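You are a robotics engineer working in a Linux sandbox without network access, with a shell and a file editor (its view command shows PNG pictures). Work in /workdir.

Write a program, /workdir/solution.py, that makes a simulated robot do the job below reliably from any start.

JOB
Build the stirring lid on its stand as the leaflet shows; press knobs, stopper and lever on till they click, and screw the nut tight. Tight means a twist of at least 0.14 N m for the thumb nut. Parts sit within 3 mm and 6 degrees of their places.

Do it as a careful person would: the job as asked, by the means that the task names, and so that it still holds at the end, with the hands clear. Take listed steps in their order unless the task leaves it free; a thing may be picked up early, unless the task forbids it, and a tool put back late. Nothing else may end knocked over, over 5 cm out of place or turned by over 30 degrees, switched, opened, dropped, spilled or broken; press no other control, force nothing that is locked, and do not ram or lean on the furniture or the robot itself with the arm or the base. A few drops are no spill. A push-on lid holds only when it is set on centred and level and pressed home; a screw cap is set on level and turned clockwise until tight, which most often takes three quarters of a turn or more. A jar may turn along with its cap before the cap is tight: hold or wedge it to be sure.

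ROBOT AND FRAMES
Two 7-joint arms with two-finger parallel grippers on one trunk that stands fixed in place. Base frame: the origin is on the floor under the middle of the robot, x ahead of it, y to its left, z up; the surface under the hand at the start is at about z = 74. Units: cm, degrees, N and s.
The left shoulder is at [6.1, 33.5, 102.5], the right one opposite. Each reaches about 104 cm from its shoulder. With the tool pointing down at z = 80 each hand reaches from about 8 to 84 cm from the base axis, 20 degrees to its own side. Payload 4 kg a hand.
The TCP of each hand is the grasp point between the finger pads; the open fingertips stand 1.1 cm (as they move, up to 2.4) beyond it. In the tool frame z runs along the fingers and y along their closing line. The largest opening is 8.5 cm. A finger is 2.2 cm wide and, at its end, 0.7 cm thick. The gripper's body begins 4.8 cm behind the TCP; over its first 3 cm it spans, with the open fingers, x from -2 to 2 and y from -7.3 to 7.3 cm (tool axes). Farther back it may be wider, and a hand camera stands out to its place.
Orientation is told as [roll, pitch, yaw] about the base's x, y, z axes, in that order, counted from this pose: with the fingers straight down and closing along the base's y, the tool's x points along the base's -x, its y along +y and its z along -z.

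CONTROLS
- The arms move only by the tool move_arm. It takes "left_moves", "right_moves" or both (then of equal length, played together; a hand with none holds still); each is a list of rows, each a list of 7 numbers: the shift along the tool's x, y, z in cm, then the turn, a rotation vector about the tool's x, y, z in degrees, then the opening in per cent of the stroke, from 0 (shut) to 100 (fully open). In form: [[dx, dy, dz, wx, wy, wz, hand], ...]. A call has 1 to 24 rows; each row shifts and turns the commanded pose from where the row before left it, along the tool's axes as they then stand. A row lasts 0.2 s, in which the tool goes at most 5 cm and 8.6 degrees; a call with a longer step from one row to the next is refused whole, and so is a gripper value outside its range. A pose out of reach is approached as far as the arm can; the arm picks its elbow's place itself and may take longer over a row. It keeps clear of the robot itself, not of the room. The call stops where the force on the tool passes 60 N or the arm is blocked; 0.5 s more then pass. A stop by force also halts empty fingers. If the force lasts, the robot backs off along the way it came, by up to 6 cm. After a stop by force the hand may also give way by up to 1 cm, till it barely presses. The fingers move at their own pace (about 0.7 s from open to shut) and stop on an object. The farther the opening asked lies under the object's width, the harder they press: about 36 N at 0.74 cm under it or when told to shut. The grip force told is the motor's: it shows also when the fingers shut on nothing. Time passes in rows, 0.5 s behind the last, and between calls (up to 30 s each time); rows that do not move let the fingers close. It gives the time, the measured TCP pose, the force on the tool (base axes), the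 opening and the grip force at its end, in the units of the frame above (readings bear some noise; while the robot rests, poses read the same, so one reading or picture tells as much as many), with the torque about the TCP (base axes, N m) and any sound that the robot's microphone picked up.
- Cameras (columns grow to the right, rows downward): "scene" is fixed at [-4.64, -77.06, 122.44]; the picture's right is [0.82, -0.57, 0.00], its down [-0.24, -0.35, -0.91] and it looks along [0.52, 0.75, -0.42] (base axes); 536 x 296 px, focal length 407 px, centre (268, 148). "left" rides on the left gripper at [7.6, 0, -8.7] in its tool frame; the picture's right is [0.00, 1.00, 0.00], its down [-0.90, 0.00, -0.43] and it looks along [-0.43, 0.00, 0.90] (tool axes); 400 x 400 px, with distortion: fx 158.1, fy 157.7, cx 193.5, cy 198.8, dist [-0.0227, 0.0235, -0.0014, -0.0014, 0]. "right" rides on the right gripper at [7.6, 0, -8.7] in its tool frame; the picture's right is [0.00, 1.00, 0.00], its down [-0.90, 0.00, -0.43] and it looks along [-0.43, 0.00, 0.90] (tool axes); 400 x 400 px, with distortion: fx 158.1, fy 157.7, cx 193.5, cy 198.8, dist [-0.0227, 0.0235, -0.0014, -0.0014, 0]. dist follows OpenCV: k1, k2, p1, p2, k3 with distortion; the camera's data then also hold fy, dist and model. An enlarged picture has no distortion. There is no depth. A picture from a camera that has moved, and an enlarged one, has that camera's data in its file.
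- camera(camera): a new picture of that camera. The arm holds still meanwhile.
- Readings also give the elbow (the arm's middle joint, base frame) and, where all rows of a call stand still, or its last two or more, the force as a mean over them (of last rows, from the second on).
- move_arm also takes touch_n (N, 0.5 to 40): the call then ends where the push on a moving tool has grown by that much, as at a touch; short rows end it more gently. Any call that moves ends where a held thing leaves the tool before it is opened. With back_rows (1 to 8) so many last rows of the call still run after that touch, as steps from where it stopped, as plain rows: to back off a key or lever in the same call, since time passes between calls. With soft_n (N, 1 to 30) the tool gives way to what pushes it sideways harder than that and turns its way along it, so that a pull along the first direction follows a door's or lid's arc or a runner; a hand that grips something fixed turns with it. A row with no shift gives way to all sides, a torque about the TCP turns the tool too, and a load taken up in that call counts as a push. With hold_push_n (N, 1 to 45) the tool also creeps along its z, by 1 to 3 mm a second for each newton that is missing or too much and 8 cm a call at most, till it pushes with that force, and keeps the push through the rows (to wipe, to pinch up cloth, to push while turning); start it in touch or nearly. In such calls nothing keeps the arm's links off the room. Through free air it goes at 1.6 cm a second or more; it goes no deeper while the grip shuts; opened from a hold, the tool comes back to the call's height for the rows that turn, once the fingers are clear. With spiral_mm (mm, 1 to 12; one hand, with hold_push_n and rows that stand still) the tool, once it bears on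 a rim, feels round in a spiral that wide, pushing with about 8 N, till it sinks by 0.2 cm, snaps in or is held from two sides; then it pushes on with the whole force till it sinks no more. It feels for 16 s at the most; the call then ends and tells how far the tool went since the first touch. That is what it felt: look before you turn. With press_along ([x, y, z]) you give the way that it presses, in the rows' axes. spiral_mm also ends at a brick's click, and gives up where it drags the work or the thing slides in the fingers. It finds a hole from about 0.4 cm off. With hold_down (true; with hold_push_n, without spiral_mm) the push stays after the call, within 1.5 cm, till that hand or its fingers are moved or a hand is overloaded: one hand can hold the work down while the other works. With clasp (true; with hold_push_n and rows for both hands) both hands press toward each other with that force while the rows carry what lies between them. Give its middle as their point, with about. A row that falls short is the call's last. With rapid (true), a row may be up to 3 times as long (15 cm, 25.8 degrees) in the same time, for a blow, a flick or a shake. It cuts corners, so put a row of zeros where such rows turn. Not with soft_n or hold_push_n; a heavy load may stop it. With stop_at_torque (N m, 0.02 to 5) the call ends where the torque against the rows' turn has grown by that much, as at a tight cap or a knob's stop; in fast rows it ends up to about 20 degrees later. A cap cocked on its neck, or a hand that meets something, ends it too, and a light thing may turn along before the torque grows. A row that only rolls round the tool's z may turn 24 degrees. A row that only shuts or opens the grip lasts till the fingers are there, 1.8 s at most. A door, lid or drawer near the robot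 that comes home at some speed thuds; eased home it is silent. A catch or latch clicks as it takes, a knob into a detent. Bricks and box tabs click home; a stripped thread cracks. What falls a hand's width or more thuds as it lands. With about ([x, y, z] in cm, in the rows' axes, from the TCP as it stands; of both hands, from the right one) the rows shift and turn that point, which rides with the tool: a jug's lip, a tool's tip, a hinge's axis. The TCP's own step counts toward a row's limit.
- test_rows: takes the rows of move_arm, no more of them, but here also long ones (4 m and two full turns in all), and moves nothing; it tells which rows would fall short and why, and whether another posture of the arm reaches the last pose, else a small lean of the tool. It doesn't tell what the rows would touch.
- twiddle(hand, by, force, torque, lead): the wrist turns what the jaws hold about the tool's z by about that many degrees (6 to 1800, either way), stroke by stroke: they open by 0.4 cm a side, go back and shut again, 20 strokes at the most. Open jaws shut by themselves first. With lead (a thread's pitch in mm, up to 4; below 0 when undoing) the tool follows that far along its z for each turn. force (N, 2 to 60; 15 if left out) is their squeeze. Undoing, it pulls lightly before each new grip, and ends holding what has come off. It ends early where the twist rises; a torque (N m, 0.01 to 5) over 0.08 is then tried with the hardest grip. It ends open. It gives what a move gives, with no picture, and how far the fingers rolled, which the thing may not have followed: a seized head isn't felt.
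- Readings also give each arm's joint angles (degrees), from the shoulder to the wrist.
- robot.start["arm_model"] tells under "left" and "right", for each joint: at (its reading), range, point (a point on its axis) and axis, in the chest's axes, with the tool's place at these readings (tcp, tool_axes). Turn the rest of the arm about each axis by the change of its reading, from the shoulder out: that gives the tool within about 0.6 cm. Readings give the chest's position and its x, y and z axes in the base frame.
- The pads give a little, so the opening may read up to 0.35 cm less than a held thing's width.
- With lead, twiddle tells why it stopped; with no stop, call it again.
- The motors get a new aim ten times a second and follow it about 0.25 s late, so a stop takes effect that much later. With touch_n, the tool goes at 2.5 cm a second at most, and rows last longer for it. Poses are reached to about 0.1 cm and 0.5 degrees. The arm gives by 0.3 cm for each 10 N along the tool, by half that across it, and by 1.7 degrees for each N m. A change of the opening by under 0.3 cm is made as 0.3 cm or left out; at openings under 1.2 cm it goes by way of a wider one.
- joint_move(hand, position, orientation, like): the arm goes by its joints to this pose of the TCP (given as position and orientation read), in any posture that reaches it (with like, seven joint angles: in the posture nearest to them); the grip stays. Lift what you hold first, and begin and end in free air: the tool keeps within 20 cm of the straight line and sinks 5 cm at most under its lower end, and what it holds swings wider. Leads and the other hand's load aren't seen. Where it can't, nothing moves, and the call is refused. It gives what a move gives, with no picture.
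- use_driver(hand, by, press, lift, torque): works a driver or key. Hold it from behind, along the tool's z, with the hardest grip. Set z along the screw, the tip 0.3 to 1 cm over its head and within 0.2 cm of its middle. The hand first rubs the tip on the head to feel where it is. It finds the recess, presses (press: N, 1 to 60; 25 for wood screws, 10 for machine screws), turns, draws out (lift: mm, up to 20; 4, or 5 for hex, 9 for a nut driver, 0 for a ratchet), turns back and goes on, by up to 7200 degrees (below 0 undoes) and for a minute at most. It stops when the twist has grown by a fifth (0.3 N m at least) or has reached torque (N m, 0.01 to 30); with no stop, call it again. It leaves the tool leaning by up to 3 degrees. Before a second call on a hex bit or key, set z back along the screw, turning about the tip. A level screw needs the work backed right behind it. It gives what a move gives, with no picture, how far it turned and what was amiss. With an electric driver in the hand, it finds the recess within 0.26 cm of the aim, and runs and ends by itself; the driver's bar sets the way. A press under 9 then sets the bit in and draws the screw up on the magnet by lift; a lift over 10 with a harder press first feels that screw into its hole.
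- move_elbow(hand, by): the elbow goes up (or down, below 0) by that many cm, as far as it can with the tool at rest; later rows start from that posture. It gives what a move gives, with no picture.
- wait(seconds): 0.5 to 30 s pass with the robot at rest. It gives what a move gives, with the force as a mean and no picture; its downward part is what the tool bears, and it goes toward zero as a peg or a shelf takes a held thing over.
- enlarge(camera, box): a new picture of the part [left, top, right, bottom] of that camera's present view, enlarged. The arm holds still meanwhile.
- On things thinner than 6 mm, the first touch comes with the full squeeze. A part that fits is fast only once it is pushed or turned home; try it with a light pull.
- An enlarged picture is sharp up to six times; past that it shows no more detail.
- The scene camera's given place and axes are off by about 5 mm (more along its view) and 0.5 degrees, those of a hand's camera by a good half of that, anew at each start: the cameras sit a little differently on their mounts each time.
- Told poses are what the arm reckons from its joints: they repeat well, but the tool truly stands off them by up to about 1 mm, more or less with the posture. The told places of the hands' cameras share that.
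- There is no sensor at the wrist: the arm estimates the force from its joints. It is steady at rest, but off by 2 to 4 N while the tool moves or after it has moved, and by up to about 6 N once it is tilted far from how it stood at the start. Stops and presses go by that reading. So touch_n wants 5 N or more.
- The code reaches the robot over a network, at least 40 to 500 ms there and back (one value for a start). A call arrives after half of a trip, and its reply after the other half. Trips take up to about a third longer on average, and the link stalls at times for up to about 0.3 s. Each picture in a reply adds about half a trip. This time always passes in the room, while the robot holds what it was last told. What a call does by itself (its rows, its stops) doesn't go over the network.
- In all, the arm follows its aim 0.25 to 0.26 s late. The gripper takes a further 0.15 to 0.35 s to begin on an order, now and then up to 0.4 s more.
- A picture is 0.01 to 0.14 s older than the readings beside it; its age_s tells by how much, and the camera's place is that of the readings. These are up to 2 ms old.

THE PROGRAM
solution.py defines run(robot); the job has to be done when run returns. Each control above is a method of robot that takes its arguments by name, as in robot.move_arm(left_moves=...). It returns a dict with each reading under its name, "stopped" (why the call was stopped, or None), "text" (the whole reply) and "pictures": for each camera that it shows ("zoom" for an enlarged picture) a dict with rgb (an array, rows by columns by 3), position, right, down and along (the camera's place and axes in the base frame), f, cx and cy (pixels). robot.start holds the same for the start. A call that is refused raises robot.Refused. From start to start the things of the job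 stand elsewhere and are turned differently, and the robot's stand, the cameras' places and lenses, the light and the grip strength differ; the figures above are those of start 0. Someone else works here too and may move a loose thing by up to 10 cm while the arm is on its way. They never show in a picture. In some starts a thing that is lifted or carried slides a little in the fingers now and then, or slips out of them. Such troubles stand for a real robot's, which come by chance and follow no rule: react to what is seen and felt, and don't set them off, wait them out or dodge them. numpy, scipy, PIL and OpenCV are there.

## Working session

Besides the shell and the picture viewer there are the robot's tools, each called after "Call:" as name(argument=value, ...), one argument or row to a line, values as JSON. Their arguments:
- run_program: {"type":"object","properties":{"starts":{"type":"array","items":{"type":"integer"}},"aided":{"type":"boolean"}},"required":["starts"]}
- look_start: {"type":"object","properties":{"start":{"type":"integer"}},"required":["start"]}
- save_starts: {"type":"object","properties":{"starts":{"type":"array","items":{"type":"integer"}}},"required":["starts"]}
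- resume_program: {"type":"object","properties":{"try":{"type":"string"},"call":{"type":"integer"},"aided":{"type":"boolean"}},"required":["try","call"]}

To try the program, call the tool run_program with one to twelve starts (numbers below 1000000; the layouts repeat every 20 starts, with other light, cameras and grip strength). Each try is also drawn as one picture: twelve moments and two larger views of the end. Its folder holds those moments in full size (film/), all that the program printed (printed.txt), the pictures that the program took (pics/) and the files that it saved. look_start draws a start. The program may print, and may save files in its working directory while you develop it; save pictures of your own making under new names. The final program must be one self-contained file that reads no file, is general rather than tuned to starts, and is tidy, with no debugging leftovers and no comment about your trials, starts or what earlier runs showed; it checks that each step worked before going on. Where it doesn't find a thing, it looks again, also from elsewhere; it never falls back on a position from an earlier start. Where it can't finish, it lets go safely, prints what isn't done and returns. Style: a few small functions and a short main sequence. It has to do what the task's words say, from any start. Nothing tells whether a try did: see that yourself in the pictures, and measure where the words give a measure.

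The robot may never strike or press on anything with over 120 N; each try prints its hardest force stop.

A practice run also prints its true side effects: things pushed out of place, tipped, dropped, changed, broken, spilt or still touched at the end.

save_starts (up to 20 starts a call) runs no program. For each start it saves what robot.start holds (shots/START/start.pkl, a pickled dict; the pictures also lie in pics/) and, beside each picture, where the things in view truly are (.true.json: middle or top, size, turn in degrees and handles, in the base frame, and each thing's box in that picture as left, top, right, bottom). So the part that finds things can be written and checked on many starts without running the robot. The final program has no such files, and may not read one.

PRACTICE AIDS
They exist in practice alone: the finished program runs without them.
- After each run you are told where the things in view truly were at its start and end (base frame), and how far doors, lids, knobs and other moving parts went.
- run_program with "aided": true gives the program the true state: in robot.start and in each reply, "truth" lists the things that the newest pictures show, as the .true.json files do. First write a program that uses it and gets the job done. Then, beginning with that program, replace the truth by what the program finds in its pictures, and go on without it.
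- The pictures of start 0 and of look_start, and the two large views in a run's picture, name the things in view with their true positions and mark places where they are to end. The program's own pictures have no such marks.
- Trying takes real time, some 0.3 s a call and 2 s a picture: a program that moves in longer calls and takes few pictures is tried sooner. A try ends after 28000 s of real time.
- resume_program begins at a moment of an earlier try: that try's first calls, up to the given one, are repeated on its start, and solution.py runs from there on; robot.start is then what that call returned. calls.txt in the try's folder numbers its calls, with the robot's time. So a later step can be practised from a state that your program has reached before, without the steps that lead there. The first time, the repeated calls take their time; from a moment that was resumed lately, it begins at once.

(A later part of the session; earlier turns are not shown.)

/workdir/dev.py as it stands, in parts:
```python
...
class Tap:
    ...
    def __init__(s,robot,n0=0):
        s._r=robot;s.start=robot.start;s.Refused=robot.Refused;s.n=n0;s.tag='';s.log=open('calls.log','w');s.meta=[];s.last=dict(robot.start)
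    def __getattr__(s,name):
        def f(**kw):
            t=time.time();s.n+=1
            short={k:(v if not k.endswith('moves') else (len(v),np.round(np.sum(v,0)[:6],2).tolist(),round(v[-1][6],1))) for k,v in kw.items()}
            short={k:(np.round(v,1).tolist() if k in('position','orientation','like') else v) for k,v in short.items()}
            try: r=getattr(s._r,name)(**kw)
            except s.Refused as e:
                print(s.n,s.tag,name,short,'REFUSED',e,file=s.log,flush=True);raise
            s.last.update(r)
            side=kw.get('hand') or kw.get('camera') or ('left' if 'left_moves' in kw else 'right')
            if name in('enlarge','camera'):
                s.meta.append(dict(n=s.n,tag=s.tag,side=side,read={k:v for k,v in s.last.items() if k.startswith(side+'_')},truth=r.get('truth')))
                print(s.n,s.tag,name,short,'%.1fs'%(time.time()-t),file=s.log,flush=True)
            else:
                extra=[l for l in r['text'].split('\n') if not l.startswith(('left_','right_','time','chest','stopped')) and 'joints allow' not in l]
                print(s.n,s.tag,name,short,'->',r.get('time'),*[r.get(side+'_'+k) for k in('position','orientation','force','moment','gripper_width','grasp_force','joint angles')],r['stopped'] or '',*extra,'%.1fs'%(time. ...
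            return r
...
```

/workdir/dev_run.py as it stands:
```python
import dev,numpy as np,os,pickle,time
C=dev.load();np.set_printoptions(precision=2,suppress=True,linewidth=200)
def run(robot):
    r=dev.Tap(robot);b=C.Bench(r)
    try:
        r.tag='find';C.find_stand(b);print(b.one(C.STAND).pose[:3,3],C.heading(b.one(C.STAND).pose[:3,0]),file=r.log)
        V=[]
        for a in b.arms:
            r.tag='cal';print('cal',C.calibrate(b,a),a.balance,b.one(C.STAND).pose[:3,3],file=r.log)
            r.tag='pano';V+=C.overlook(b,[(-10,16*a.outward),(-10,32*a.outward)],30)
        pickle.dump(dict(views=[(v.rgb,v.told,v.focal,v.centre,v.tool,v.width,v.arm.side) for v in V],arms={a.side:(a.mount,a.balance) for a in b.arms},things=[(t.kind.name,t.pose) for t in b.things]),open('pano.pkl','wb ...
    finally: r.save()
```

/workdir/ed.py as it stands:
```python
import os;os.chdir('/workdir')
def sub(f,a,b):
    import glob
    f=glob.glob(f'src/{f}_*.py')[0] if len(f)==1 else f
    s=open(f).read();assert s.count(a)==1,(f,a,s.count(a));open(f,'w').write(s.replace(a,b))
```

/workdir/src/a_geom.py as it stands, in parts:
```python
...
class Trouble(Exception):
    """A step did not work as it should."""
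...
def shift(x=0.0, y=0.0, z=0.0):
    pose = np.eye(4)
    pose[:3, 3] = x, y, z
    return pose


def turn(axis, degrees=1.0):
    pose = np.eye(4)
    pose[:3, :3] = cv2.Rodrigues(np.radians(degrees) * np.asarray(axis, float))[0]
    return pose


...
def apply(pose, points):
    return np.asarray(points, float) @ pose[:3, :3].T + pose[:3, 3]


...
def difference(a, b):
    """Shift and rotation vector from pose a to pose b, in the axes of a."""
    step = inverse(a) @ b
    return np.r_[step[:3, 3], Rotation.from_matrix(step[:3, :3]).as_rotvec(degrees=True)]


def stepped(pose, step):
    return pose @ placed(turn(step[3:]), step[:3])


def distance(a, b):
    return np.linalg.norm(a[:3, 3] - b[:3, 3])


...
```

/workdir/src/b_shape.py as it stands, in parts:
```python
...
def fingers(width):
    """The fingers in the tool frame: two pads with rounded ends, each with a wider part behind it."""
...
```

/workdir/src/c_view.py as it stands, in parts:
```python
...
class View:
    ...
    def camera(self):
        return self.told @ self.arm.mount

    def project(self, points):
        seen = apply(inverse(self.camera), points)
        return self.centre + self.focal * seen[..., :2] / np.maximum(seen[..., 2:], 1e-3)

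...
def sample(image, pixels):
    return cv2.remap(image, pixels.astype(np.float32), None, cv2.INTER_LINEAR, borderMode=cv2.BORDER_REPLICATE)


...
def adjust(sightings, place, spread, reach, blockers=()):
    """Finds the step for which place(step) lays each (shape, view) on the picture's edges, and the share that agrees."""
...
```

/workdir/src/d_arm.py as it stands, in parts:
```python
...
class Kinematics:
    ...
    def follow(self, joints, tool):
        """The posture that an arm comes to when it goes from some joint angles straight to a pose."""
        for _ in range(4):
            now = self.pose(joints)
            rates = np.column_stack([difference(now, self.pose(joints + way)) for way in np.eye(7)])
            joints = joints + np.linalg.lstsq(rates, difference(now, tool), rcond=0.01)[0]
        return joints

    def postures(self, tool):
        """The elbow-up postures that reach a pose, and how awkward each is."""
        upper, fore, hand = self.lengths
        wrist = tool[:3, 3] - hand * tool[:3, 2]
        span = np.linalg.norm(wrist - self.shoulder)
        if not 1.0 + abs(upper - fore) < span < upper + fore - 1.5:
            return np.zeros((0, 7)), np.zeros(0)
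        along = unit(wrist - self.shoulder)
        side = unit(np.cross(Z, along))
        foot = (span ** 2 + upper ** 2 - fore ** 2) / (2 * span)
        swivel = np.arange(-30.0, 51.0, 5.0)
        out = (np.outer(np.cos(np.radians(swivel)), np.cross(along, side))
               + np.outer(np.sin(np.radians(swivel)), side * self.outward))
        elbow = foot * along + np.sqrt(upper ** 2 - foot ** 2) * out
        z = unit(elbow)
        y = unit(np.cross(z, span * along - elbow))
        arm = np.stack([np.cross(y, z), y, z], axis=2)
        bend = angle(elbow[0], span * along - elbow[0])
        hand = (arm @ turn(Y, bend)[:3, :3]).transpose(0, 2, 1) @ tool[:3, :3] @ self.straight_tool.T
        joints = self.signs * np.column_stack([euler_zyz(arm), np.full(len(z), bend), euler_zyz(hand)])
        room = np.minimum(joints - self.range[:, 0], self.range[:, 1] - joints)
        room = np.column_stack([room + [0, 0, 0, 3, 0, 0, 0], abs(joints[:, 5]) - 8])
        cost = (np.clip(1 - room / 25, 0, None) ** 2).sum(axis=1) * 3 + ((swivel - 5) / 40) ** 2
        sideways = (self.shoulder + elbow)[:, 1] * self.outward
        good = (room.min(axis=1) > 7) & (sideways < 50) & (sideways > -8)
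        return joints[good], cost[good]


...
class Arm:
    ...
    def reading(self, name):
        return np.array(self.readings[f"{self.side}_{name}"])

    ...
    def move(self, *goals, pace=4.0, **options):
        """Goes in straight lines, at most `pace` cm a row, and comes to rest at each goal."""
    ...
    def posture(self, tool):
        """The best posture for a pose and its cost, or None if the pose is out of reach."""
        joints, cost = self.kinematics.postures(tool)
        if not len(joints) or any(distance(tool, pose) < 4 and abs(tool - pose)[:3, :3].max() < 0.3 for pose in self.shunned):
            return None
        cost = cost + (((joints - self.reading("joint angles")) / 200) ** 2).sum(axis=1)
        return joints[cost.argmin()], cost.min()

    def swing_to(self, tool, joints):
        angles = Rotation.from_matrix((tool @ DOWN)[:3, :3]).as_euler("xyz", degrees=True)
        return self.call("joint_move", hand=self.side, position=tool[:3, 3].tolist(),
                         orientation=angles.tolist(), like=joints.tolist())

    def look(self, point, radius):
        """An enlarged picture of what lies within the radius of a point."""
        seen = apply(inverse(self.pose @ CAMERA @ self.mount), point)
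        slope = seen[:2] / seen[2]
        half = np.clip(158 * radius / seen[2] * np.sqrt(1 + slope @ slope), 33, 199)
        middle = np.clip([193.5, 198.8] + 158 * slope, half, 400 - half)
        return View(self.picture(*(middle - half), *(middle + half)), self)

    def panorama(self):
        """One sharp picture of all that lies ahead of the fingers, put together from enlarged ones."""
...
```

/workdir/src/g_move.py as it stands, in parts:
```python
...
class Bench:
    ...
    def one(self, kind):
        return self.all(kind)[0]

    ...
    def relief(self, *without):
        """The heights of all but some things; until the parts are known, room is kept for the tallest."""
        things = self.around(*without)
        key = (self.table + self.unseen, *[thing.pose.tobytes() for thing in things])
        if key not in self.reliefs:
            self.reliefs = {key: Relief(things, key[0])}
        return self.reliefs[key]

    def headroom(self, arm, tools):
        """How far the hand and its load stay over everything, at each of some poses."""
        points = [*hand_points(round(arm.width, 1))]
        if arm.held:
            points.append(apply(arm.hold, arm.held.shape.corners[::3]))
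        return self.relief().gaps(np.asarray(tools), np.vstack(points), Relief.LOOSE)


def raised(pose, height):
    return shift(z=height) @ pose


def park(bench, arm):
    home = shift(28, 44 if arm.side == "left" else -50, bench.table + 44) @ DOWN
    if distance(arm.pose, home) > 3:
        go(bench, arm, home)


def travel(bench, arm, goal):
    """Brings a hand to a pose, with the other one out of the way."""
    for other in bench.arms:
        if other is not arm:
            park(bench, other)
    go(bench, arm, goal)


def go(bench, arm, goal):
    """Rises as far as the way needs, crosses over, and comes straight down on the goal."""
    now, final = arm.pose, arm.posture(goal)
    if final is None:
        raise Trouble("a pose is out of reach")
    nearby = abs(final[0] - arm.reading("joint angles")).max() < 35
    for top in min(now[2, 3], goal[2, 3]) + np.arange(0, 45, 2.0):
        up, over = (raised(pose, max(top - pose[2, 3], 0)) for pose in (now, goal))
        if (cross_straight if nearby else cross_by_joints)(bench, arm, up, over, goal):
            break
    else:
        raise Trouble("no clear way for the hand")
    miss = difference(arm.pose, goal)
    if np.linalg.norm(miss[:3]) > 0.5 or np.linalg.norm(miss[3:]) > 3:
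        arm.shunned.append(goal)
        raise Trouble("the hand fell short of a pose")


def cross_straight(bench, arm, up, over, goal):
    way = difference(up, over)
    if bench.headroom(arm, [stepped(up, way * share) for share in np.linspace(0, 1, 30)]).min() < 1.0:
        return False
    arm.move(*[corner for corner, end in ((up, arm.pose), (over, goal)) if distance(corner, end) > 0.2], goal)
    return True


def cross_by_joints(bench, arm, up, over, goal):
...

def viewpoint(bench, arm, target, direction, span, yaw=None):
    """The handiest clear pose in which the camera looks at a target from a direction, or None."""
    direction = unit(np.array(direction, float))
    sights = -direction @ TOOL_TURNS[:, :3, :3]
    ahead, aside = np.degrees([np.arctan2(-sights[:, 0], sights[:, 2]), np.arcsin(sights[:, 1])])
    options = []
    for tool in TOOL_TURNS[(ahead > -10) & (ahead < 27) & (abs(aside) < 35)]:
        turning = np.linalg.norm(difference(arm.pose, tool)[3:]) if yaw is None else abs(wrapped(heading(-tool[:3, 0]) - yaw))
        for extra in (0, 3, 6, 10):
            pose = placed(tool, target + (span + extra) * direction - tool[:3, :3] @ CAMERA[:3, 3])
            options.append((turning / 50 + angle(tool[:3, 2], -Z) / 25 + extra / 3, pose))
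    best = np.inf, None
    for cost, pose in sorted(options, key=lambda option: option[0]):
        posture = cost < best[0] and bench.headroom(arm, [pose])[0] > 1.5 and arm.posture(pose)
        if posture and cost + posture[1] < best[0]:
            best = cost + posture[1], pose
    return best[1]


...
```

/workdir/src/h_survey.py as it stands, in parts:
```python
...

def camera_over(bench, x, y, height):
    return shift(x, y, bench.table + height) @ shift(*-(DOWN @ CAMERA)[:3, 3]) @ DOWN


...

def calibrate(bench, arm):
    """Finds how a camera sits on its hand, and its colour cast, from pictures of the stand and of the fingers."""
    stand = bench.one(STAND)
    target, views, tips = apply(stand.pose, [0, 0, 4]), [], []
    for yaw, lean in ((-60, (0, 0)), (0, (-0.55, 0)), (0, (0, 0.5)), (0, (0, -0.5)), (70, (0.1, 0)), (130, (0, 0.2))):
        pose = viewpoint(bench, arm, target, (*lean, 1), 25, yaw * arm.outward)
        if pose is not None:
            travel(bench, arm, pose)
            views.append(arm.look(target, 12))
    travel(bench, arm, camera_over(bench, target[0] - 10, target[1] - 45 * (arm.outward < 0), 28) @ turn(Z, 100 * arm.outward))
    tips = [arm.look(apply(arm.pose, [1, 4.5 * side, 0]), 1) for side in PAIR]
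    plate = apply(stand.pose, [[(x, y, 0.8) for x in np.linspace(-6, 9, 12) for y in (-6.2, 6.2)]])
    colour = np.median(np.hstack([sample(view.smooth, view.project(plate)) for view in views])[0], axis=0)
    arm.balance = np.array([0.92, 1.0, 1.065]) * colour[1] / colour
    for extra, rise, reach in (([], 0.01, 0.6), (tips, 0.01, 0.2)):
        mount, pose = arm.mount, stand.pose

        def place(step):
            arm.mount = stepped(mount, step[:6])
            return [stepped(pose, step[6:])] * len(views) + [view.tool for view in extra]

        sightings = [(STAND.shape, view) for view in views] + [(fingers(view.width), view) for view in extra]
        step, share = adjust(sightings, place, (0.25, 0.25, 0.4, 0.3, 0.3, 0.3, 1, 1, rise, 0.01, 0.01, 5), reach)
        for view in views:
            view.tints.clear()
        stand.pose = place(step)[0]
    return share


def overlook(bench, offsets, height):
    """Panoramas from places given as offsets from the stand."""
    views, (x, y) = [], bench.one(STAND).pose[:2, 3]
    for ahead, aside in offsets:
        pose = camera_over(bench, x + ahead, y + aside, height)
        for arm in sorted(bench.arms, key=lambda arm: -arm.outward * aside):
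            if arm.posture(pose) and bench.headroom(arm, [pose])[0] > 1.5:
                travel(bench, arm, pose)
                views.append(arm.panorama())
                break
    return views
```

```bash
cd /workdir && grep -v enlarge runs/012_start0/calls.log | cut -c1-260
```

```text
1 find joint_move {'hand': 'right', 'position': [39.8, -37.9, 108.1], 'orientation': [-7.0, 0.9, -58.6], 'like': [114.5, -29.7, 88.9, 92.4, 29.4, 95.5, 94.8]} -> 3.3 [39.83, -37.91, 108.17] [-6.9, 0.7, -58.8] [0.7, 1.4, -0.4] [-0.12, -0.01, -0.02] 8.51 0.1 [11
2 find joint_move {'hand': 'right', 'position': [37.8, -40.8, 108.5], 'orientation': [-8.2, -8.2, -117.9], 'like': [113.4, -22.7, 101.3, 91.2, 23.0, 96.1, 48.1]} -> 6.2 [37.83, -40.78, 108.47] [-8.3, -8.2, -118.1] [0.9, -1.0, 1.8] [0.24, -0.12, -0.09] 8.51 0.0
3 find joint_move {'hand': 'right', 'position': [35.8, -43.2, 109.8], 'orientation': [1.9, -12.9, -179.3], 'like': [112.3, -15.7, 113.7, 90.0, 16.6, 96.6, 1.5]} -> 9.4 [35.84, -43.18, 109.75] [2.2, -12.8, -179.6] [1.1, -1.0, 0.6] [0.16, -0.08, -0.18] 8.51 0.1 
4 find joint_move {'hand': 'right', 'position': [33.9, -45.4, 111.8], 'orientation': [10.1, -5.5, 119.6], 'like': [111.3, -8.7, 126.2, 88.8, 10.2, 97.2, -45.1]} -> 12.6 [33.86, -45.33, 111.83] [10.0, -5.5, 119.7] [2.2, 0.3, -0.1] [-0.05, 0.14, -0.14] 8.51 0.0 
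5 find joint_move {'hand': 'right', 'position': [32.0, -47.2, 114.5], 'orientation': [6.5, 2.9, 59.8], 'like': [110.2, -1.7, 138.6, 87.5, 3.8, 97.7, -91.7]} -> 15.7 [32.02, -47.22, 114.51] [6.4, 2.7, 59.7] [0.8, -0.7, -0.2] [0.09, -0.03, -0.03] 8.51 0.0 [100.9
6 find joint_move {'hand': 'right', 'position': [28.0, -50.0, 118.0], 'orientation': [0.0, 0.0, 0.0], 'like': [109.1, 5.3, 151.0, 86.3, -2.6, 98.3, -138.4]} -> 18.4 [28.0, -50.05, 118.04] [-0.1, 0.0, 0.0] [0.8, -1.3, 1.0] [0.14, -0.01, 0.01] 8.51 0.1 [97.5, 7.
7 find move_arm {'left_moves': (3, [-2.61, -1.59, -4.23, 0.0, 0.0, 0.1], 100.0)} -> 19.6 [47.6, 7.98, 110.3] [0.0, 0.1, 0.1] [0.2, 0.2, -0.3] [0.01, -0.08, -0.02] 8.51 0.1 [17.3, 26.0, -23.9, 64.7, 10.2, 91.4, 141.2]  0.4s
[47.7   3.74 74.  ] -90.11570944430142
14 cal move_arm {'left_moves': (6, [-8.04, -5.39, 15.99, -0.01, -0.1, 15.1], 100.0)} -> 24.5 [54.97, 1.71, 94.26] [-0.2, 0.2, -15.1] [-0.3, 1.7, 0.9] [-0.15, -0.03, 0.08] 8.51 0.0 [20.6, 44.3, -25.2, 63.7, 17.6, 75.8, 151.3]  0.8s
16 cal joint_move {'hand': 'left', 'position': [45.2, 3.7, 93.5], 'orientation': [0.0, -15.0, 0.0], 'like': [35.1, 23.9, -11.2, 100.7, 20.8, 46.9, 122.0]} -> 27.0 [45.24, 3.75, 93.52] [-0.1, -15.2, 0.1] [1.0, -0.9, 1.1] [0.25, 0.26, 0.04] 8.51 0.0 [35.2, 24.0,
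18 cal move_arm {'left_moves': (5, [-9.6, 11.16, 3.47, -0.09, 15.2, 0.09], 100.0)} -> 28.8 [55.31, 14.96, 91.55] [0.1, 0.2, -0.3] [-0.1, 0.9, -0.3] [0.06, -0.02, -0.03] 8.51 0.2 [10.9, 36.9, -15.6, 80.6, 10.3, 64.1, 152.2]  0.4s
20 cal move_arm {'left_moves': (7, [-0.06, -22.4, -0.13, 0.1, -0.2, -0.3], 100.0)} -> 30.9 [55.3, -7.51, 91.68] [0.0, 0.1, 0.1] [0.8, 1.3, 1.4] [-0.1, 0.2, -0.01] 8.51 0.0 [34.1, 52.5, -14.0, 49.0, 11.2, 79.6, 135.1]  0.5s
22 cal move_arm {'left_moves': (2, [0.0, 0.0, -2.0, 0.0, 0.0, 0.0], 100.0)} -> 32.0 [55.35, -7.5, 93.76] [-0.1, 0.1, 0.1] [0.6, -0.7, 0.6] [0.15, 0.16, -0.03] 8.51 0.0 [34.2, 51.9, -14.2, 46.4, 11.1, 82.7, 135.4]  0.3s
23 cal joint_move {'hand': 'left', 'position': [54.9, 1.6, 94.4], 'orientation': [0.0, -0.1, 36.7], 'like': [27.2, 42.2, -11.4, 64.3, 8.1, 74.2, 105.5]} -> 34.3 [54.9, 1.54, 94.42] [-0.1, -0.1, 36.7] [-1.0, -0.4, 0.6] [0.05, -0.08, 0.05] 8.51 0.0 [27.1, 42.2, 
24 cal joint_move {'hand': 'left', 'position': [52.2, 11.1, 94.2], 'orientation': [0.0, 0.0, 75.0], 'like': [20.2, 32.4, -8.5, 82.1, 5.0, 65.8, 75.5]} -> 36.6 [52.17, 11.13, 94.17] [-0.2, -0.1, 75.1] [-0.1, 0.1, 0.4] [0.17, -0.04, 0.04] 8.51 0.1 [20.4, 32.6, -
26 cal joint_move {'hand': 'left', 'position': [47.2, 12.4, 94.2], 'orientation': [0.1, 0.2, 105.2], 'like': [19.3, 26.7, -10.2, 92.4, 5.0, 61.3, 43.9]} -> 39.1 [47.26, 12.33, 94.29] [-0.2, 0.2, 105.1] [0.4, -0.3, 1.0] [0.08, 0.1, 0.05] 8.51 0.1 [19.5, 26.5, -
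27 cal joint_move {'hand': 'left', 'position': [42.3, 14.0, 93.8], 'orientation': [0.0, 0.0, 135.0], 'like': [18.3, 20.7, -12.5, 102.8, 5.2, 57.1, 12.2]} -> 41.5 [42.29, 14.0, 93.89] [-0.1, 0.2, 135.1] [0.5, 0.2, 1.1] [0.04, 0.08, -0.07] 8.51 0.1 [19.3, 20.7, 
29 cal joint_move {'hand': 'left', 'position': [43.6, 10.7, 93.8], 'orientation': [0.3, -0.0, 177.0], 'like': [25.1, 23.9, -7.3, 97.6, 3.1, 58.6, -30.4]} -> 44.6 [43.59, 10.66, 93.81] [0.4, -0.1, 177.1] [0.3, 2.8, 1.3] [-0.26, 0.14, -0.04] 8.51 0.0 [25.8, 23.8
30 cal joint_move {'hand': 'left', 'position': [44.6, 7.2, 93.6], 'orientation': [0.1, -0.3, -141.4], 'like': [30.9, 27.0, -3.7, 92.6, 1.6, 60.4, -73.5]} -> 47.5 [44.58, 7.2, 93.59] [0.2, -0.3, -141.3] [-0.8, 1.9, 1.4] [-0.31, -0.06, 0.02] 8.51 0.1 [32.4, 26.9
31 cal joint_move {'hand': 'left', 'position': [45.3, 3.7, 93.3], 'orientation': [0.0, 0.0, -100.0], 'like': [36.7, 30.2, 0.0, 87.5, -0.0, 62.3, -116.7]} -> 50.4 [45.34, 3.75, 93.29] [-0.1, -0.1, -100.1] [0.4, 1.4, 0.8] [-0.01, 0.13, -0.02] 8.51 0.0 [37.0, 30.
cal 0.665379856268113 [1.02 1.   0.99] [47.98  4.01 74.01]
34 pano joint_move {'hand': 'left', 'position': [45.6, 6.7, 93.5], 'orientation': [-0.4, -1.0, -143.0], 'like': [29.7, 29.0, -4.9, 89.5, 1.8, 62.3, -71.8]} -> 54.8 [45.62, 6.78, 93.47] [-0.2, -1.1, -142.8] [-0.1, 0.3, 0.8] [-0.01, -0.03, -0.01] 8.51 0.1 [29.9,
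35 pano joint_move {'hand': 'left', 'position': [45.7, 9.6, 93.7], 'orientation': [0.6, -1.5, 173.9], 'like': [22.3, 27.8, -10.9, 91.6, 4.4, 62.1, -28.0]} -> 57.8 [45.72, 9.62, 93.72] [0.4, -1.5, 173.7] [1.0, 0.6, -0.6] [0.01, 0.16, 0.02] 8.51 0.0 [22.4, 27.9,
36 pano joint_move {'hand': 'left', 'position': [45.7, 12.3, 94.1], 'orientation': [1.6, -0.6, 130.6], 'like': [15.0, 26.6, -17.0, 93.7, 7.0, 62.0, 15.7]} -> 60.7 [45.68, 12.3, 94.11] [1.7, -0.7, 130.5] [-0.6, 0.3, 0.4] [-0.07, -0.03, 0.01] 8.51 0.1 [14.8, 26.
37 pano joint_move {'hand': 'left', 'position': [45.5, 15.0, 94.5], 'orientation': [1.4, 0.7, 87.2], 'like': [7.6, 25.4, -23.0, 95.8, 9.6, 61.8, 59.5]} -> 63.7 [45.51, 15.02, 94.51] [1.3, 0.4, 87.3] [0.4, 0.6, 1.3] [0.08, 0.04, -0.02] 8.51 0.0 [7.5, 25.5, -23.
38 pano joint_move {'hand': 'left', 'position': [45.2, 17.5, 95.0], 'orientation': [0.3, 0.9, 43.6], 'like': [0.3, 24.2, -29.0, 97.9, 12.2, 61.7, 103.3]} -> 66.7 [45.22, 17.57, 95.05] [0.2, 1.0, 43.8] [-0.9, -0.2, 0.3] [0.14, -0.07, 0.06] 8.51 0.0 [-0.7, 24.4,
39 pano joint_move {'hand': 'left', 'position': [45.6, 20.0, 95.3], 'orientation': [0.0, 0.0, 0.0], 'like': [-7.1, 23.1, -35.0, 100.0, 14.8, 61.6, 147.1]} -> 69.6 [45.57, 20.02, 95.28] [-0.1, 0.1, 0.2] [0.2, -0.7, 0.7] [0.23, 0.03, 0.03] 8.51 0.1 [-8.2, 24.6, 
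46 pano joint_move {'hand': 'left', 'position': [45.6, 36.0, 95.3], 'orientation': [0.0, 0.0, 0.0], 'like': [-47.7, 28.8, -63.0, 103.6, 28.2, 65.3, 155.2]} -> 72.9 [45.55, 36.09, 95.31] [0.1, 0.1, 0.2] [0.4, -0.3, 1.6] [0.14, 0.1, -0.05] 8.51 0.1 [-46.1, 30.4,
53 cal move_arm {'left_moves': (2, [0.0, 0.0, -2.0, 0.0, 0.0, 0.0], 100.0)} -> 74.9 [45.62, 36.01, 97.3] [0.1, 0.1, 0.2] [1.1, -0.6, -0.2] [0.1, 0.26, 0.02] 8.51 0.0 [-46.9, 29.0, -62.7, 99.8, 27.7, 68.5, 156.4]  0.2s
54 cal joint_move {'hand': 'left', 'position': [42.3, 40.1, 94.6], 'orientation': [15.8, -1.2, 58.7], 'like': [-23.4, 26.5, -29.3, 98.2, 21.5, 73.8, 107.5]} -> 78.1 [42.31, 40.01, 94.6] [15.9, -1.4, 58.6] [-0.4, 0.3, 0.7] [0.03, -0.08, 0.11] 8.51 0.0 [-23.3, 2
55 cal joint_move {'hand': 'left', 'position': [39.9, 43.2, 97.0], 'orientation': [9.8, -23.3, 117.9], 'like': [0.1, 23.9, 4.1, 96.5, 15.3, 79.1, 58.5]} -> 81.3 [39.9, 43.23, 97.0] [9.5, -23.3, 118.1] [0.0, 0.4, 1.2] [0.19, 0.04, 0.25] 8.51 0.0 [-0.3, 23.8, 3.
56 cal joint_move {'hand': 'left', 'position': [38.0, 44.5, 102.3], 'orientation': [-19.3, -19.7, -174.6], 'like': [23.7, 21.4, 37.5, 94.9, 9.2, 84.4, 9.6]} -> 84.6 [38.0, 44.5, 102.37] [-19.3, -19.8, -174.8] [-1.5, 0.5, 1.0] [-0.04, 0.0, 0.13] 8.51 0.0 [22.5,
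57 cal joint_move {'hand': 'left', 'position': [35.8, 44.3, 108.4], 'orientation': [-21.9, 6.1, -117.8], 'like': [47.2, 18.9, 71.0, 93.2, 3.0, 89.6, -39.4]} -> 87.8 [35.8, 44.28, 108.39] [-21.8, 6.3, -117.7] [-0.1, 1.5, 0.3] [-0.11, 0.15, 0.1] 8.51 0.1 [45.8, 
58 cal joint_move {'hand': 'left', 'position': [33.1, 43.4, 113.7], 'orientation': [-2.8, 12.5, -57.6], 'like': [70.7, 16.3, 104.4, 91.6, -3.2, 94.9, -88.3]} -> 90.9 [33.08, 43.45, 113.73] [-2.6, 12.3, -57.8] [0.0, 0.4, -1.4] [0.18, 0.06, -0.06] 8.51 0.0 [70.2
59 cal joint_move {'hand': 'left', 'position': [28.0, 44.0, 118.0], 'orientation': [0.0, 0.0, 0.0], 'like': [94.2, 13.8, 137.8, 89.9, -9.4, 100.2, -137.3]} -> 93.8 [28.0, 43.99, 118.0] [0.1, -0.1, -0.1] [0.9, -0.1, -0.8] [0.02, 0.12, 0.0] 8.51 0.0 [86.5, 17.4,
60 cal joint_move {'hand': 'right', 'position': [44.4, -34.4, 122.0], 'orientation': [-22.4, 0.7, 27.2], 'like': [80.8, 21.0, 99.6, 75.2, -4.3, 92.8, -136.8]} -> 96.7 [44.38, -34.45, 122.02] [-22.3, 0.7, 26.9] [0.0, -0.1, -1.1] [-0.07, -0.13, -0.09] 8.51 0.1 [
61 cal joint_move {'hand': 'right', 'position': [54.1, -10.8, 110.1], 'orientation': [-22.2, 8.1, 54.7], 'like': [64.3, 34.7, 53.0, 63.3, -4.5, 86.6, -142.3]} -> 99.5 [54.14, -10.82, 110.12] [-22.5, 8.3, 54.4] [1.1, 0.4, 1.0] [-0.15, -0.08, -0.04] 8.51 0.0 [64
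62 cal joint_move {'hand': 'right', 'position': [49.9, 11.4, 94.3], 'orientation': [0.0, 0.0, 75.0], 'like': [47.7, 48.4, 6.3, 51.3, -4.8, 80.5, -147.8]} -> 102.3 [49.96, 11.41, 94.33] [0.1, 0.1, 75.1] [1.0, -1.6, 0.4] [0.31, -0.04, -0.08] 8.51 0.1 [48.1, 48.5
64 cal joint_move {'hand': 'right', 'position': [38.4, 13.3, 93.5], 'orientation': [0.0, -15.0, 75.0], 'like': [51.8, 30.8, 0.0, 88.3, -8.0, 47.4, -152.1]} -> 104.9 [38.36, 13.29, 93.45] [-0.2, -14.9, 74.9] [1.5, -1.5, 0.9] [0.36, 0.17, 0.08] 8.51 0.1 [53.1, 3
```

```bash
cd /workdir && python3 - <<'E'
from ed import sub
s=open('src/g_move.py').read()
a=s.index('def park(');b=s.index('def viewpoint(')
s=s[:a]+'''def park(bench, arm):
    home = np.array([38, 46 * arm.outward, bench.table + 38])
    if np.linalg.norm(arm.pose[:3, 3] - home) > 3:
        poses = [shift(*home) @ turn(Z, yaw) @ DOWN for yaw in range(0, 360, 20)]
        go(bench, arm, min(filter(arm.posture, poses), key=lambda pose: arm.posture(pose)[1]))


def travel(bench, arm, goal):
    """Brings a hand to a pose, with the other one out of the way."""
    for other in bench.arms:
        if other is not arm:
            park(bench, other)
    if not go(bench, arm, goal):
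        park(bench, arm)
        if not go(bench, arm, goal):
            arm.shunned.append(goal)
            raise Trouble("the hand does not get to a pose")


def go(bench, arm, goal):
    """Rises as far as the way needs, crosses over, and comes straight down on the goal; tells if it got there."""
    now, final = arm.pose, arm.posture(goal)
    if final is None:
        return False
    cross = cross_straight if abs(final[0] - arm.reading("joint angles")).max() < 35 else cross_by_joints
    lifts = [[(lift, raised(pose, lift)) for lift in (0, 1.5, 3, 5, 8, 11, 15, 20, 26)] for pose in (now, goal)]
    ends = [[(lift, pose) for lift, pose in end if bench.headroom(arm, [pose])[0] > 1.2 and (not lift or arm.posture(pose))]
            for end in lifts]
    for (_, up), (_, over) in sorted(itertools.product(*ends), key=lambda pair: pair[0][0] + pair[1][0]):
        if cross(bench, arm, up, over, goal):
            miss = difference(arm.pose, goal)
            return np.linalg.norm(miss[:3]) < 0.5 and np.linalg.norm(miss[3:]) < 3
    return False


def cross_straight(bench, arm, up, over, goal):
    way = difference(up, over)
    if bench.headroom(arm, [stepped(up, way * share) for share in np.linspace(0, 1, 30)]).min() < 1.0:
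        return False
    arm.move(*[corner for corner, end in ((up, arm.pose), (over, goal)) if distance(corner, end) > 0.2], goal)
    return True


def cross_by_joints(bench, arm, up, over, goal):
    first, last = arm.kinematics.follow(arm.reading("joint angles"), up), arm.posture(over)[0]
    room = bench.headroom(arm, [arm.kinematics.pose(joints) for joints in np.linspace(first, last, 40)])
    if room.min() < 1.0 or room[8:-8].min() < 2.0:
        return False
    if distance(arm.pose, up) > 0.2:
        arm.move(up)
    first = arm.reading("joint angles")
    stages = int((abs(last - first) / [45, 45, 45, 45, 45, 45, 110]).max()) + 1
    for joints in np.linspace(first, last, stages + 1)[1:-1]:
        arm.swing_to(arm.kinematics.pose(joints), joints)
    arm.swing_to(over, last)
    if distance(arm.pose, goal) > 0.2:
        arm.move(goal)
    return True


'''+s[b:]
open('src/g_move.py','w').write(s)
sub('d','''        if not 1.0 + abs(upper - fore) < span < upper + fore - 1.5:''','''        if not (1.0 + abs(upper - fore) < span < upper + fore - 1.5 and -25 < wrist[1] * self.outward < 52):''')
s=open('src/h_survey.py').read()
a=s.index('def calibrate(');b=s.index('def overlook(')
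s=s[:a]+'''def fingertip_views(bench, arm, view):
    """Pictures of those fingertips that stand out against the bare table."""
    eye, found = view.camera[:3, 3], []
    for tip in apply(arm.pose, [(1, 4.5 * side, 0) for side in PAIR]):
        behind = eye + np.outer([0.8, 0.9, 1.0], tip - eye) * (bench.table - eye[2]) / (tip[2] - eye[2])
        if behind[2, 0] > bench.one(STAND).pose[0, 3] - 20 and not bench.relief().near(behind, 5.0):
            found.append(arm.look(tip, 1))
    return found


def calibrate(bench, arm):
    """Finds how a camera sits on its hand, and its colour cast, from pictures of the stand and of the fingers."""
    stand = bench.one(STAND)
    target, views, tips = apply(stand.pose, [0, 0, 4]), [], []
    for yaw, lean in ((0, (0, -0.5)), (0, (0, 0.5)), (45, (-0.5, 0)), (90, (-0.3, 0)), (165, (0.1, 0)), (270, (-0.3, 0.1))):
        pose = viewpoint(bench, arm, target, (*lean, 1), 25, yaw * arm.outward)
        if pose is not None:
            travel(bench, arm, pose)
            views.append(arm.look(target, 12))
            tips += fingertip_views(bench, arm, views[-1])
    plate = apply(stand.pose, [[(x, y, 0.8) for x in np.linspace(-6, 9, 12) for y in (-6.2, 6.2)]])
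    colour = np.median(np.hstack([sample(view.smooth, view.project(plate)) for view in views])[0], axis=0)
    arm.balance = np.array([0.92, 1.0, 1.065]) * colour[1] / colour
    for extra, rise, reach in (([], 0.1, 0.6), (tips, 0.5, 0.2)):
        mount, pose = arm.mount, stand.pose

        def place(step):
            arm.mount = stepped(mount, step[:6])
            return [stepped(pose, step[6:])] * len(views) + [view.tool for view in extra]

        sightings = [(STAND.shape, view) for view in views] + [(fingers(view.width), view) for view in extra]
        step, share = adjust(sightings, place, (0.25, 0.25, 0.4, 0.3, 0.3, 0.3, 1, 1, rise, 0.01, 0.01, 5), reach)
        stand.pose = place(step)[0]
    return share,len(views),len(tips)


'''+s[b:]
open('src/h_survey.py','w').write(s)
sub('h','''        if behind[2, 0] > bench.one(STAND).pose[0, 3] - 20 and not bench.relief().near(behind, 5.0):
''','''        ahead, aside, _ = behind - bench.one(STAND).pose[:3, 3]
        if -21 < ahead < 8 and abs(aside) > 13:
''')
sub('h','''eye + np.outer([0.8, 0.9, 1.0], tip - eye) *''','''eye + (tip - eye) *''')
sub('h','''fingertip_views(bench, arm, view):''','''fingertip_views(bench, arm):''')
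sub('h','''view.camera[:3, 3], []''','''(arm.pose @ CAMERA)[:3, 3], []''')
sub('h','''fingertip_views(bench, arm, views[-1])''','''fingertip_views(bench, arm)''')
sub('h','''def overlook(bench, offsets, height):
    """Panoramas from places given as offsets from the stand."""
    views, (x, y) = [], bench.one(STAND).pose[:2, 3]
    for ahead, aside in offsets:
        pose = camera_over(bench, x + ahead, y + aside, height)
        for arm in sorted(bench.arms, key=lambda arm: -arm.outward * aside):
            if arm.posture(pose) and bench.headroom(arm, [pose])[0] > 1.5:
                travel(bench, arm, pose)
                views.append(arm.panorama())
                break
    return views
''','''def overlook(bench, arm, offsets, height):
    """Panoramas of an arm's side of the table, from places ahead of the stand and outward of it."""
    views, (x, y) = [], bench.one(STAND).pose[:2, 3]
    for ahead, outward in offsets:
        for yaw in (0, 15, -15, 30, -30):
            pose = camera_over(bench, x + ahead, y + outward * arm.outward, height, yaw)
            if arm.posture(pose) and bench.headroom(arm, [pose])[0] > 1.5:
                travel(bench, arm, pose)
                views.append(arm.panorama())
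                break
    return views
''')
sub('h','''def camera_over(bench, x, y, height):
    return shift(x, y, bench.table + height) @ shift(*-(DOWN @ CAMERA)[:3, 3]) @ DOWN''','''def camera_over(bench, x, y, height, yaw=0.0):
    return shift(x, y, bench.table + height) @ turn(Z, yaw) @ DOWN @ shift(*-CAMERA[:3, 3])''')
sub('dev_run.py','''C.overlook(b,[(-10,16*a.outward),(-10,32*a.outward)],30)''','''C.overlook(b,a,[(-10,16),(-10,32)],30)''')
sub('dev.py','''            short={k:(np.round(v,1).tolist() if k in('position','orientation','like') else v) for k,v in short.items()}
''','''            short=' '.join(f'{k[0] if k.endswith("moves") else k}={v}' for k,v in short.items() if k not in('position','orientation','like')).replace(', ',',')
''')
sub('dev.py','''r.get('time'),*[r.get(side+'_'+k) for k in('position','orientation','force','moment','gripper_width','grasp_force','joint angles')],r['stopped'] or '',*extra,'%.1fs'%(time.time()-t),file=s.log,flush=True)''',
'''*[str(r.get(side+'_'+k)).replace(', ',',') for k in('position','orientation','force','gripper_width')],r['stopped'] or '',*extra,file=s.log,flush=True)
                print(s.n,r.get('time'),'%.1fs'%(time.time()-t),*[r.get(side+'_'+k) for k in('moment','grasp_force','joint angles')],file=s.more,flush=True)''')
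sub('dev.py','''s.meta=[];''','''s.more=open('more.log','w');s.meta=[];''')
E
python3 -c "import dev_run"
```

```text
(no output)
```

Call:
run_program(
  starts=[0,2,9,12,15],
  aided=true,
)

```text
start 0: the program ran to its end; ended at 109 s after 80 calls; force stops 0; side effects: none; picture: runs/013_start0/film.png
truly, at the start (base frame, cm): stirring paddle middle [52.0, 27.0, 81.9], turned -90.0 degrees; pouring lid middle [37.8, 28.7, 76.6], turned -100.0 degrees; spout shutter middle [47.4, -17.9, 76.4], turned -90.0 degrees; short spring middle [39.4, -18.8, 75.8], turned -166.0 degrees; link frame middle [52.0, 37.8, 76.3], turned -90.0 degrees; shaft seal middle [41.9, -12.7, 75.6], turned -90.0 degrees; long spring middle [45.9, -24.2, 76.1], turned -135.0 degrees; thrust washer middle [47.4, -12.7, 76.1], turned -90.0 degrees; drive bar middle [53.4, -13.2, 75.7], turned -123.0 degrees; clamp knob middle [34.9, -7.1, 75.0], turned 96.0 degrees; clamp knob middle [42.4, -16.4, 75.9], turned 35.0 degrees; clamp knob middle [36.4, -23.1, 76.2], turned -90.0 degrees; clamp knob middle [31.2, -29.6, 74.7], turned 162.0 degrees; vent stopper middle [52.4, -36.7, 74.7], turned -90.0 degrees; thumb lever middle [52.4, -26.0, 76.7], turned -90.0 degrees; thumb nut middle [34.9, -17.4, 76.0], turned -65.0 degrees
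truly, at the end (base frame, cm): stirring paddle middle [52.0, 27.0, 81.9], turned -90.0 degrees; pouring lid middle [37.8, 28.7, 76.6], turned -100.0 degrees; spout shutter middle [47.4, -17.9, 76.4], turned -90.0 degrees; short spring middle [39.4, -18.8, 75.8], turned -166.0 degrees; link frame middle [52.0, 37.8, 76.3], turned -90.0 degrees; shaft seal middle [41.9, -12.7, 75.6], turned -90.0 degrees; long spring middle [45.9, -24.2, 76.1], turned -135.0 degrees; thrust washer middle [47.4, -12.7, 76.1], turned -90.0 degrees; drive bar middle [53.4, -13.2, 75.7], turned -123.0 degrees; clamp knob middle [34.9, -7.1, 75.0], turned 96.0 degrees; clamp knob middle [42.4, -16.4, 75.9], turned 35.0 degrees; clamp knob middle [36.4, -23.1, 76.2], turned -90.0 degrees; clamp knob middle [31.2, -29.6, 74.7], turned 162.0 degrees; vent stopper middle [52.4, -36.7, 74.7], turned -90.0 degrees; thumb lever middle [52.4, -26.0, 76.7], turned -90.0 degrees; thumb nut middle [34.9, -17.4, 76.0], turned -65.0 degrees

start 2: the program ran to its end; ended at 75 s after 74 calls; force stops 0; side effects: none; picture: runs/013_start2/film.png
truly, at the start (base frame, cm): stirring paddle middle [55.6, 35.1, 81.9], turned -89.0 degrees; pouring lid middle [43.5, 40.1, 76.6], turned -89.0 degrees; spout shutter middle [52.4, -2.9, 76.4], turned -90.0 degrees; short spring middle [50.0, -10.7, 75.8], turned -61.0 degrees; link frame middle [55.3, 45.9, 76.3], turned -89.0 degrees; shaft seal middle [46.9, 2.3, 75.6], turned -90.0 degrees; long spring middle [45.0, -5.2, 76.1], turned 76.0 degrees; thrust washer middle [52.4, 2.3, 76.1], turned -90.0 degrees; drive bar middle [57.4, 0.0, 75.7], turned -90.0 degrees; clamp knob middle [46.7, 6.5, 75.0], turned -27.0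 degrees; clamp knob middle [41.4, -2.9, 76.2], turned -90.0 degrees; clamp knob middle [41.7, -11.4, 75.9], turned -3.0 degrees; clamp knob middle [35.5, -14.1, 74.7], turned -139.0 degrees; vent stopper middle [53.8, -12.7, 75.8], turned -46.0 degrees; thumb lever middle [57.4, -11.0, 76.7], turned -90.0 degrees; thumb nut middle [46.9, -13.3, 76.0], turned -90.0 degrees
truly, at the end (base frame, cm): stirring paddle middle [55.6, 35.1, 81.9], turned -89.0 degrees; pouring lid middle [43.5, 40.1, 76.6], turned -89.0 degrees; spout shutter middle [52.4, -2.9, 76.4], turned -90.0 degrees; short spring middle [50.0, -10.7, 75.8], turned -61.0 degrees; link frame middle [55.3, 45.9, 76.3], turned -89.0 degrees; shaft seal middle [46.9, 2.3, 75.6], turned -90.0 degrees; long spring middle [45.0, -5.2, 76.1], turned 76.0 degrees; thrust washer middle [52.4, 2.3, 76.1], turned -90.0 degrees; drive bar middle [57.4, 0.0, 75.7], turned -90.0 degrees; clamp knob middle [46.7, 6.5, 75.0], turned -27.0 degrees; clamp knob middle [41.4, -2.9, 76.2], turned -90.0 degrees; clamp knob middle [41.7, -11.4, 75.9], turned -3.0 degrees; clamp knob middle [35.5, -14.1, 74.7], turned -139.0 degrees; vent stopper middle [53.8, -12.7, 75.8], turned -46.0 degrees; thumb lever middle [57.4, -11.0, 76.7], turned -90.0 degrees; thumb nut middle [46.9, -13.3, 76.0], turned -90.0 degrees

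start 9: the program ran to its end; ended at 104 s after 83 calls; force stops 0; side effects: none; picture: runs/013_start9/film.png
truly, at the start (base frame, cm): stirring paddle middle [51.9, 36.1, 81.9], turned -91.0 degrees; pouring lid middle [36.2, 37.2, 76.6], turned -106.0 degrees; spout shutter middle [47.4, -7.9, 76.4], turned -90.0 degrees; short spring middle [39.9, -14.7, 75.8], turned -62.0 degrees; link frame middle [52.1, 46.9, 76.3], turned -91.0 degrees; shaft seal middle [51.1, -23.6, 74.4], turned -67.0 degrees; long spring middle [52.6, -10.2, 76.1], turned 55.0 degrees; thrust washer middle [47.4, -2.7, 76.1], turned -90.0 degrees; drive bar middle [52.4, -5.0, 75.7], turned -90.0 degrees; clamp knob middle [35.3, 2.8, 74.7], turned 100.0 degrees; clamp knob middle [46.5, -12.5, 75.9], turned -77.0 degrees; clamp knob middle [40.0, -10.8, 75.9], turned -85.0 degrees; clamp knob middle [30.8, -13.1, 74.7], turned 116.0 degrees; vent stopper middle [47.4, -18.3, 76.3], turned -90.0 degrees; thumb lever middle [52.4, -16.0, 76.7], turned -90.0 degrees; thumb nut middle [31.7, -7.0, 75.4], turned 152.0 degrees
truly, at the end (base frame, cm): stirring paddle middle [51.9, 36.1, 81.9], turned -91.0 degrees; pouring lid middle [36.2, 37.2, 76.6], turned -106.0 degrees; spout shutter middle [47.4, -7.9, 76.4], turned -90.0 degrees; short spring middle [39.9, -14.7, 75.8], turned -62.0 degrees; link frame middle [52.1, 46.9, 76.3], turned -91.0 degrees; shaft seal middle [51.1, -23.6, 74.4], turned -67.0 degrees; long spring middle [52.6, -10.2, 76.1], turned 55.0 degrees; thrust washer middle [47.4, -2.7, 76.1], turned -90.0 degrees; drive bar middle [52.4, -5.0, 75.7], turned -90.0 degrees; clamp knob middle [35.3, 2.8, 74.7], turned 100.0 degrees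; clamp knob middle [46.5, -12.5, 75.9], turned -77.0 degrees; clamp knob middle [40.0, -10.8, 75.9], turned -85.0 degrees; clamp knob middle [30.8, -13.1, 74.7], turned 116.0 degrees; vent stopper middle [47.4, -18.3, 76.3], turned -90.0 degrees; thumb lever middle [52.4, -16.0, 76.7], turned -90.0 degrees; thumb nut middle [31.7, -7.0, 75.4], turned 152.0 degrees

start 12: the program ran to its end; ended at 130 s after 81 calls; force stops 0; side effects: none; picture: runs/013_start12/film.png
truly, at the start (base frame, cm): stirring paddle middle [46.0, 28.4, 81.9], turned -88.0 degrees; pouring lid middle [31.5, 32.9, 76.6], turned -62.0 degrees; spout shutter middle [42.4, -12.9, 76.4], turned -90.0 degrees; short spring middle [42.6, -18.5, 75.8], turned -134.0 degrees; link frame middle [45.5, 39.2, 76.3], turned -88.0 degrees; shaft seal middle [32.0, -3.8, 74.9], turned -166.0 degrees; long spring middle [36.9, -12.9, 76.1], turned -90.0 degrees; thrust washer middle [42.4, -7.7, 76.1], turned -90.0 degrees; drive bar middle [47.4, -10.0, 75.7], turned -90.0 degrees; clamp knob middle [31.4, -7.7, 76.2], turned -90.0 degrees; clamp knob middle [31.4, -12.9, 76.2], turned -90.0 degrees; clamp knob middle [33.9, -15.8, 75.9], turned -55.0 degrees; clamp knob middle [43.6, -25.0, 75.9], turned 122.0 degrees; vent stopper middle [29.0, -17.9, 75.8], turned -78.0 degrees; thumb lever middle [47.4, -21.0, 76.7], turned -90.0 degrees; thumb nut middle [30.5, -25.5, 76.0], turned 31.0 degrees
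truly, at the end (base frame, cm): stirring paddle middle [46.0, 28.4, 81.9], turned -88.0 degrees; pouring lid middle [31.5, 32.9, 76.6], turned -62.0 degrees; spout shutter middle [42.4, -12.9, 76.4], turned -90.0 degrees; short spring middle [42.6, -18.5, 75.8], turned -134.0 degrees; link frame middle [45.5, 39.2, 76.3], turned -88.0 degrees; shaft seal middle [32.0, -3.8, 74.9], turned -166.0 degrees; long spring middle [36.9, -12.9, 76.1], turned -90.0 degrees; thrust washer middle [42.4, -7.7, 76.1], turned -90.0 degrees; drive bar middle [47.4, -10.0, 75.7], turned -90.0 degrees; clamp knob middle [31.4, -7.7, 76.2], turned -90.0 degrees; clamp knob middle [31.4, -12.9, 76.2], turned -90.0 degrees; clamp knob middle [33.9, -15.8, 75.9], turned -55.0 degrees; clamp knob middle [43.6, -25.0, 75.9], turned 122.0 degrees; vent stopper middle [29.0, -17.9, 75.8], turned -78.0 degrees; thumb lever middle [47.4, -21.0, 76.7], turned -90.0 degrees; thumb nut middle [30.5, -25.5, 76.0], turned 31.0 degrees

start 15: the program ran to its end; ended at 167 s after 82 calls; force stops 0; side effects: none; picture: runs/013_start15/film.png
truly, at the start (base frame, cm): stirring paddle middle [51.5, 28.9, 81.9], turned -81.0 degrees; pouring lid middle [37.2, 30.2, 76.6], turned 70.0 degrees; spout shutter middle [47.4, -17.9, 76.4], turned -90.0 degrees; short spring middle [44.4, -21.2, 75.8], turned -96.0 degrees; link frame middle [49.8, 39.5, 76.3], turned -81.0 degrees; shaft seal middle [32.4, -9.6, 74.9], turned -104.0 degrees; long spring middle [40.1, -26.0, 76.1], turned -150.0 degrees; thrust washer middle [47.4, -12.7, 76.1], turned -90.0 degrees; drive bar middle [52.4, -15.0, 75.7], turned -90.0 degrees; clamp knob middle [39.4, -5.2, 74.7], turned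 -60.0 degrees; clamp knob middle [41.6, -14.8, 75.9], turned -88.0 degrees; clamp knob middle [40.1, -20.0, 75.9], turned -79.0 degrees; clamp knob middle [35.0, -15.0, 75.9], turned -23.0 degrees; vent stopper middle [47.3, -30.9, 75.8], turned 179.0 degrees; thumb lever middle [52.4, -26.0, 76.7], turned -90.0 degrees; thumb nut middle [44.7, -27.1, 76.0], turned 71.0 degrees
truly, at the end (base frame, cm): stirring paddle middle [51.5, 28.9, 81.9], turned -81.0 degrees; pouring lid middle [37.2, 30.2, 76.6], turned 70.0 degrees; spout shutter middle [47.4, -17.9, 76.4], turned -90.0 degrees; short spring middle [44.4, -21.2, 75.8], turned -96.0 degrees; link frame middle [49.8, 39.5, 76.3], turned -81.0 degrees; shaft seal middle [32.4, -9.6, 74.9], turned -104.0 degrees; long spring middle [40.1, -26.0, 76.1], turned -150.0 degrees; thrust washer middle [47.4, -12.7, 76.1], turned -90.0 degrees; drive bar middle [52.4, -15.0, 75.7], turned -90.0 degrees; clamp knob middle [39.4, -5.2, 74.7], turned -60.0 degrees; clamp knob middle [41.6, -14.8, 75.9], turned -88.0 degrees; clamp knob middle [40.1, -20.0, 75.9], turned -79.0 degrees; clamp knob middle [35.0, -15.0, 75.9], turned -23.0 degrees; vent stopper middle [47.3, -30.9, 75.8], turned 179.0 degrees; thumb lever middle [52.4, -26.0, 76.7], turned -90.0 degrees; thumb nut middle [44.7, -27.1, 76.0], turned 71.0 degrees
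```

```bash
cd /workdir && for d in runs/013_*; do echo $d; grep -v "^[0-9]" $d/calls.log | cut -c1-200; done
```

```text
runs/013_start0
[47.69  3.71 74.  ] -90.11984024573383
cal (0.6813511816103148, 6, 4) [1.03 1.   0.99] [47.96  4.05 74.13]
cal (0.7432782273949872, 6, 4) [1.01 1.   0.96] [47.94  4.02 74.07]
runs/013_start12
[43.29  8.89 74.  ] -89.88112298570316
cal (0.7233087322206425, 6, 4) [1.01 1.   1.  ] [42.93  9.04 74.11]
cal (0.7154976921237767, 6, 4) [1.01 1.   1.  ] [42.81  9.07 74.16]
runs/013_start15
[47.71  3.98 74.  ] -90.46701349801405
cal (0.7387496057845986, 6, 4) [1.05 1.   0.94] [47.95  4.07 74.12]
cal (0.7047500383819703, 6, 5) [1.07 1.   0.94] [47.89  4.08 74.19]
runs/013_start2
[52.75 18.99 74.  ] -89.94984447257174
cal (0.7093046670491913, 6, 4) [1.04 1.   0.98] [52.87 18.96 74.12]
cal (0.7123865318251595, 5, 4) [0.99 1.   0.98] [52.84 18.95 74.07]
runs/013_start9
[47.31 14.41 74.  ] -90.11858032544056
cal (0.5481872114693793, 6, 4) [1.04 1.   0.96] [47.82 14.08 74.02]
cal (0.713126624170163, 6, 4) [1.   1.   0.97] [47.87 14.02 74.2 ]
```

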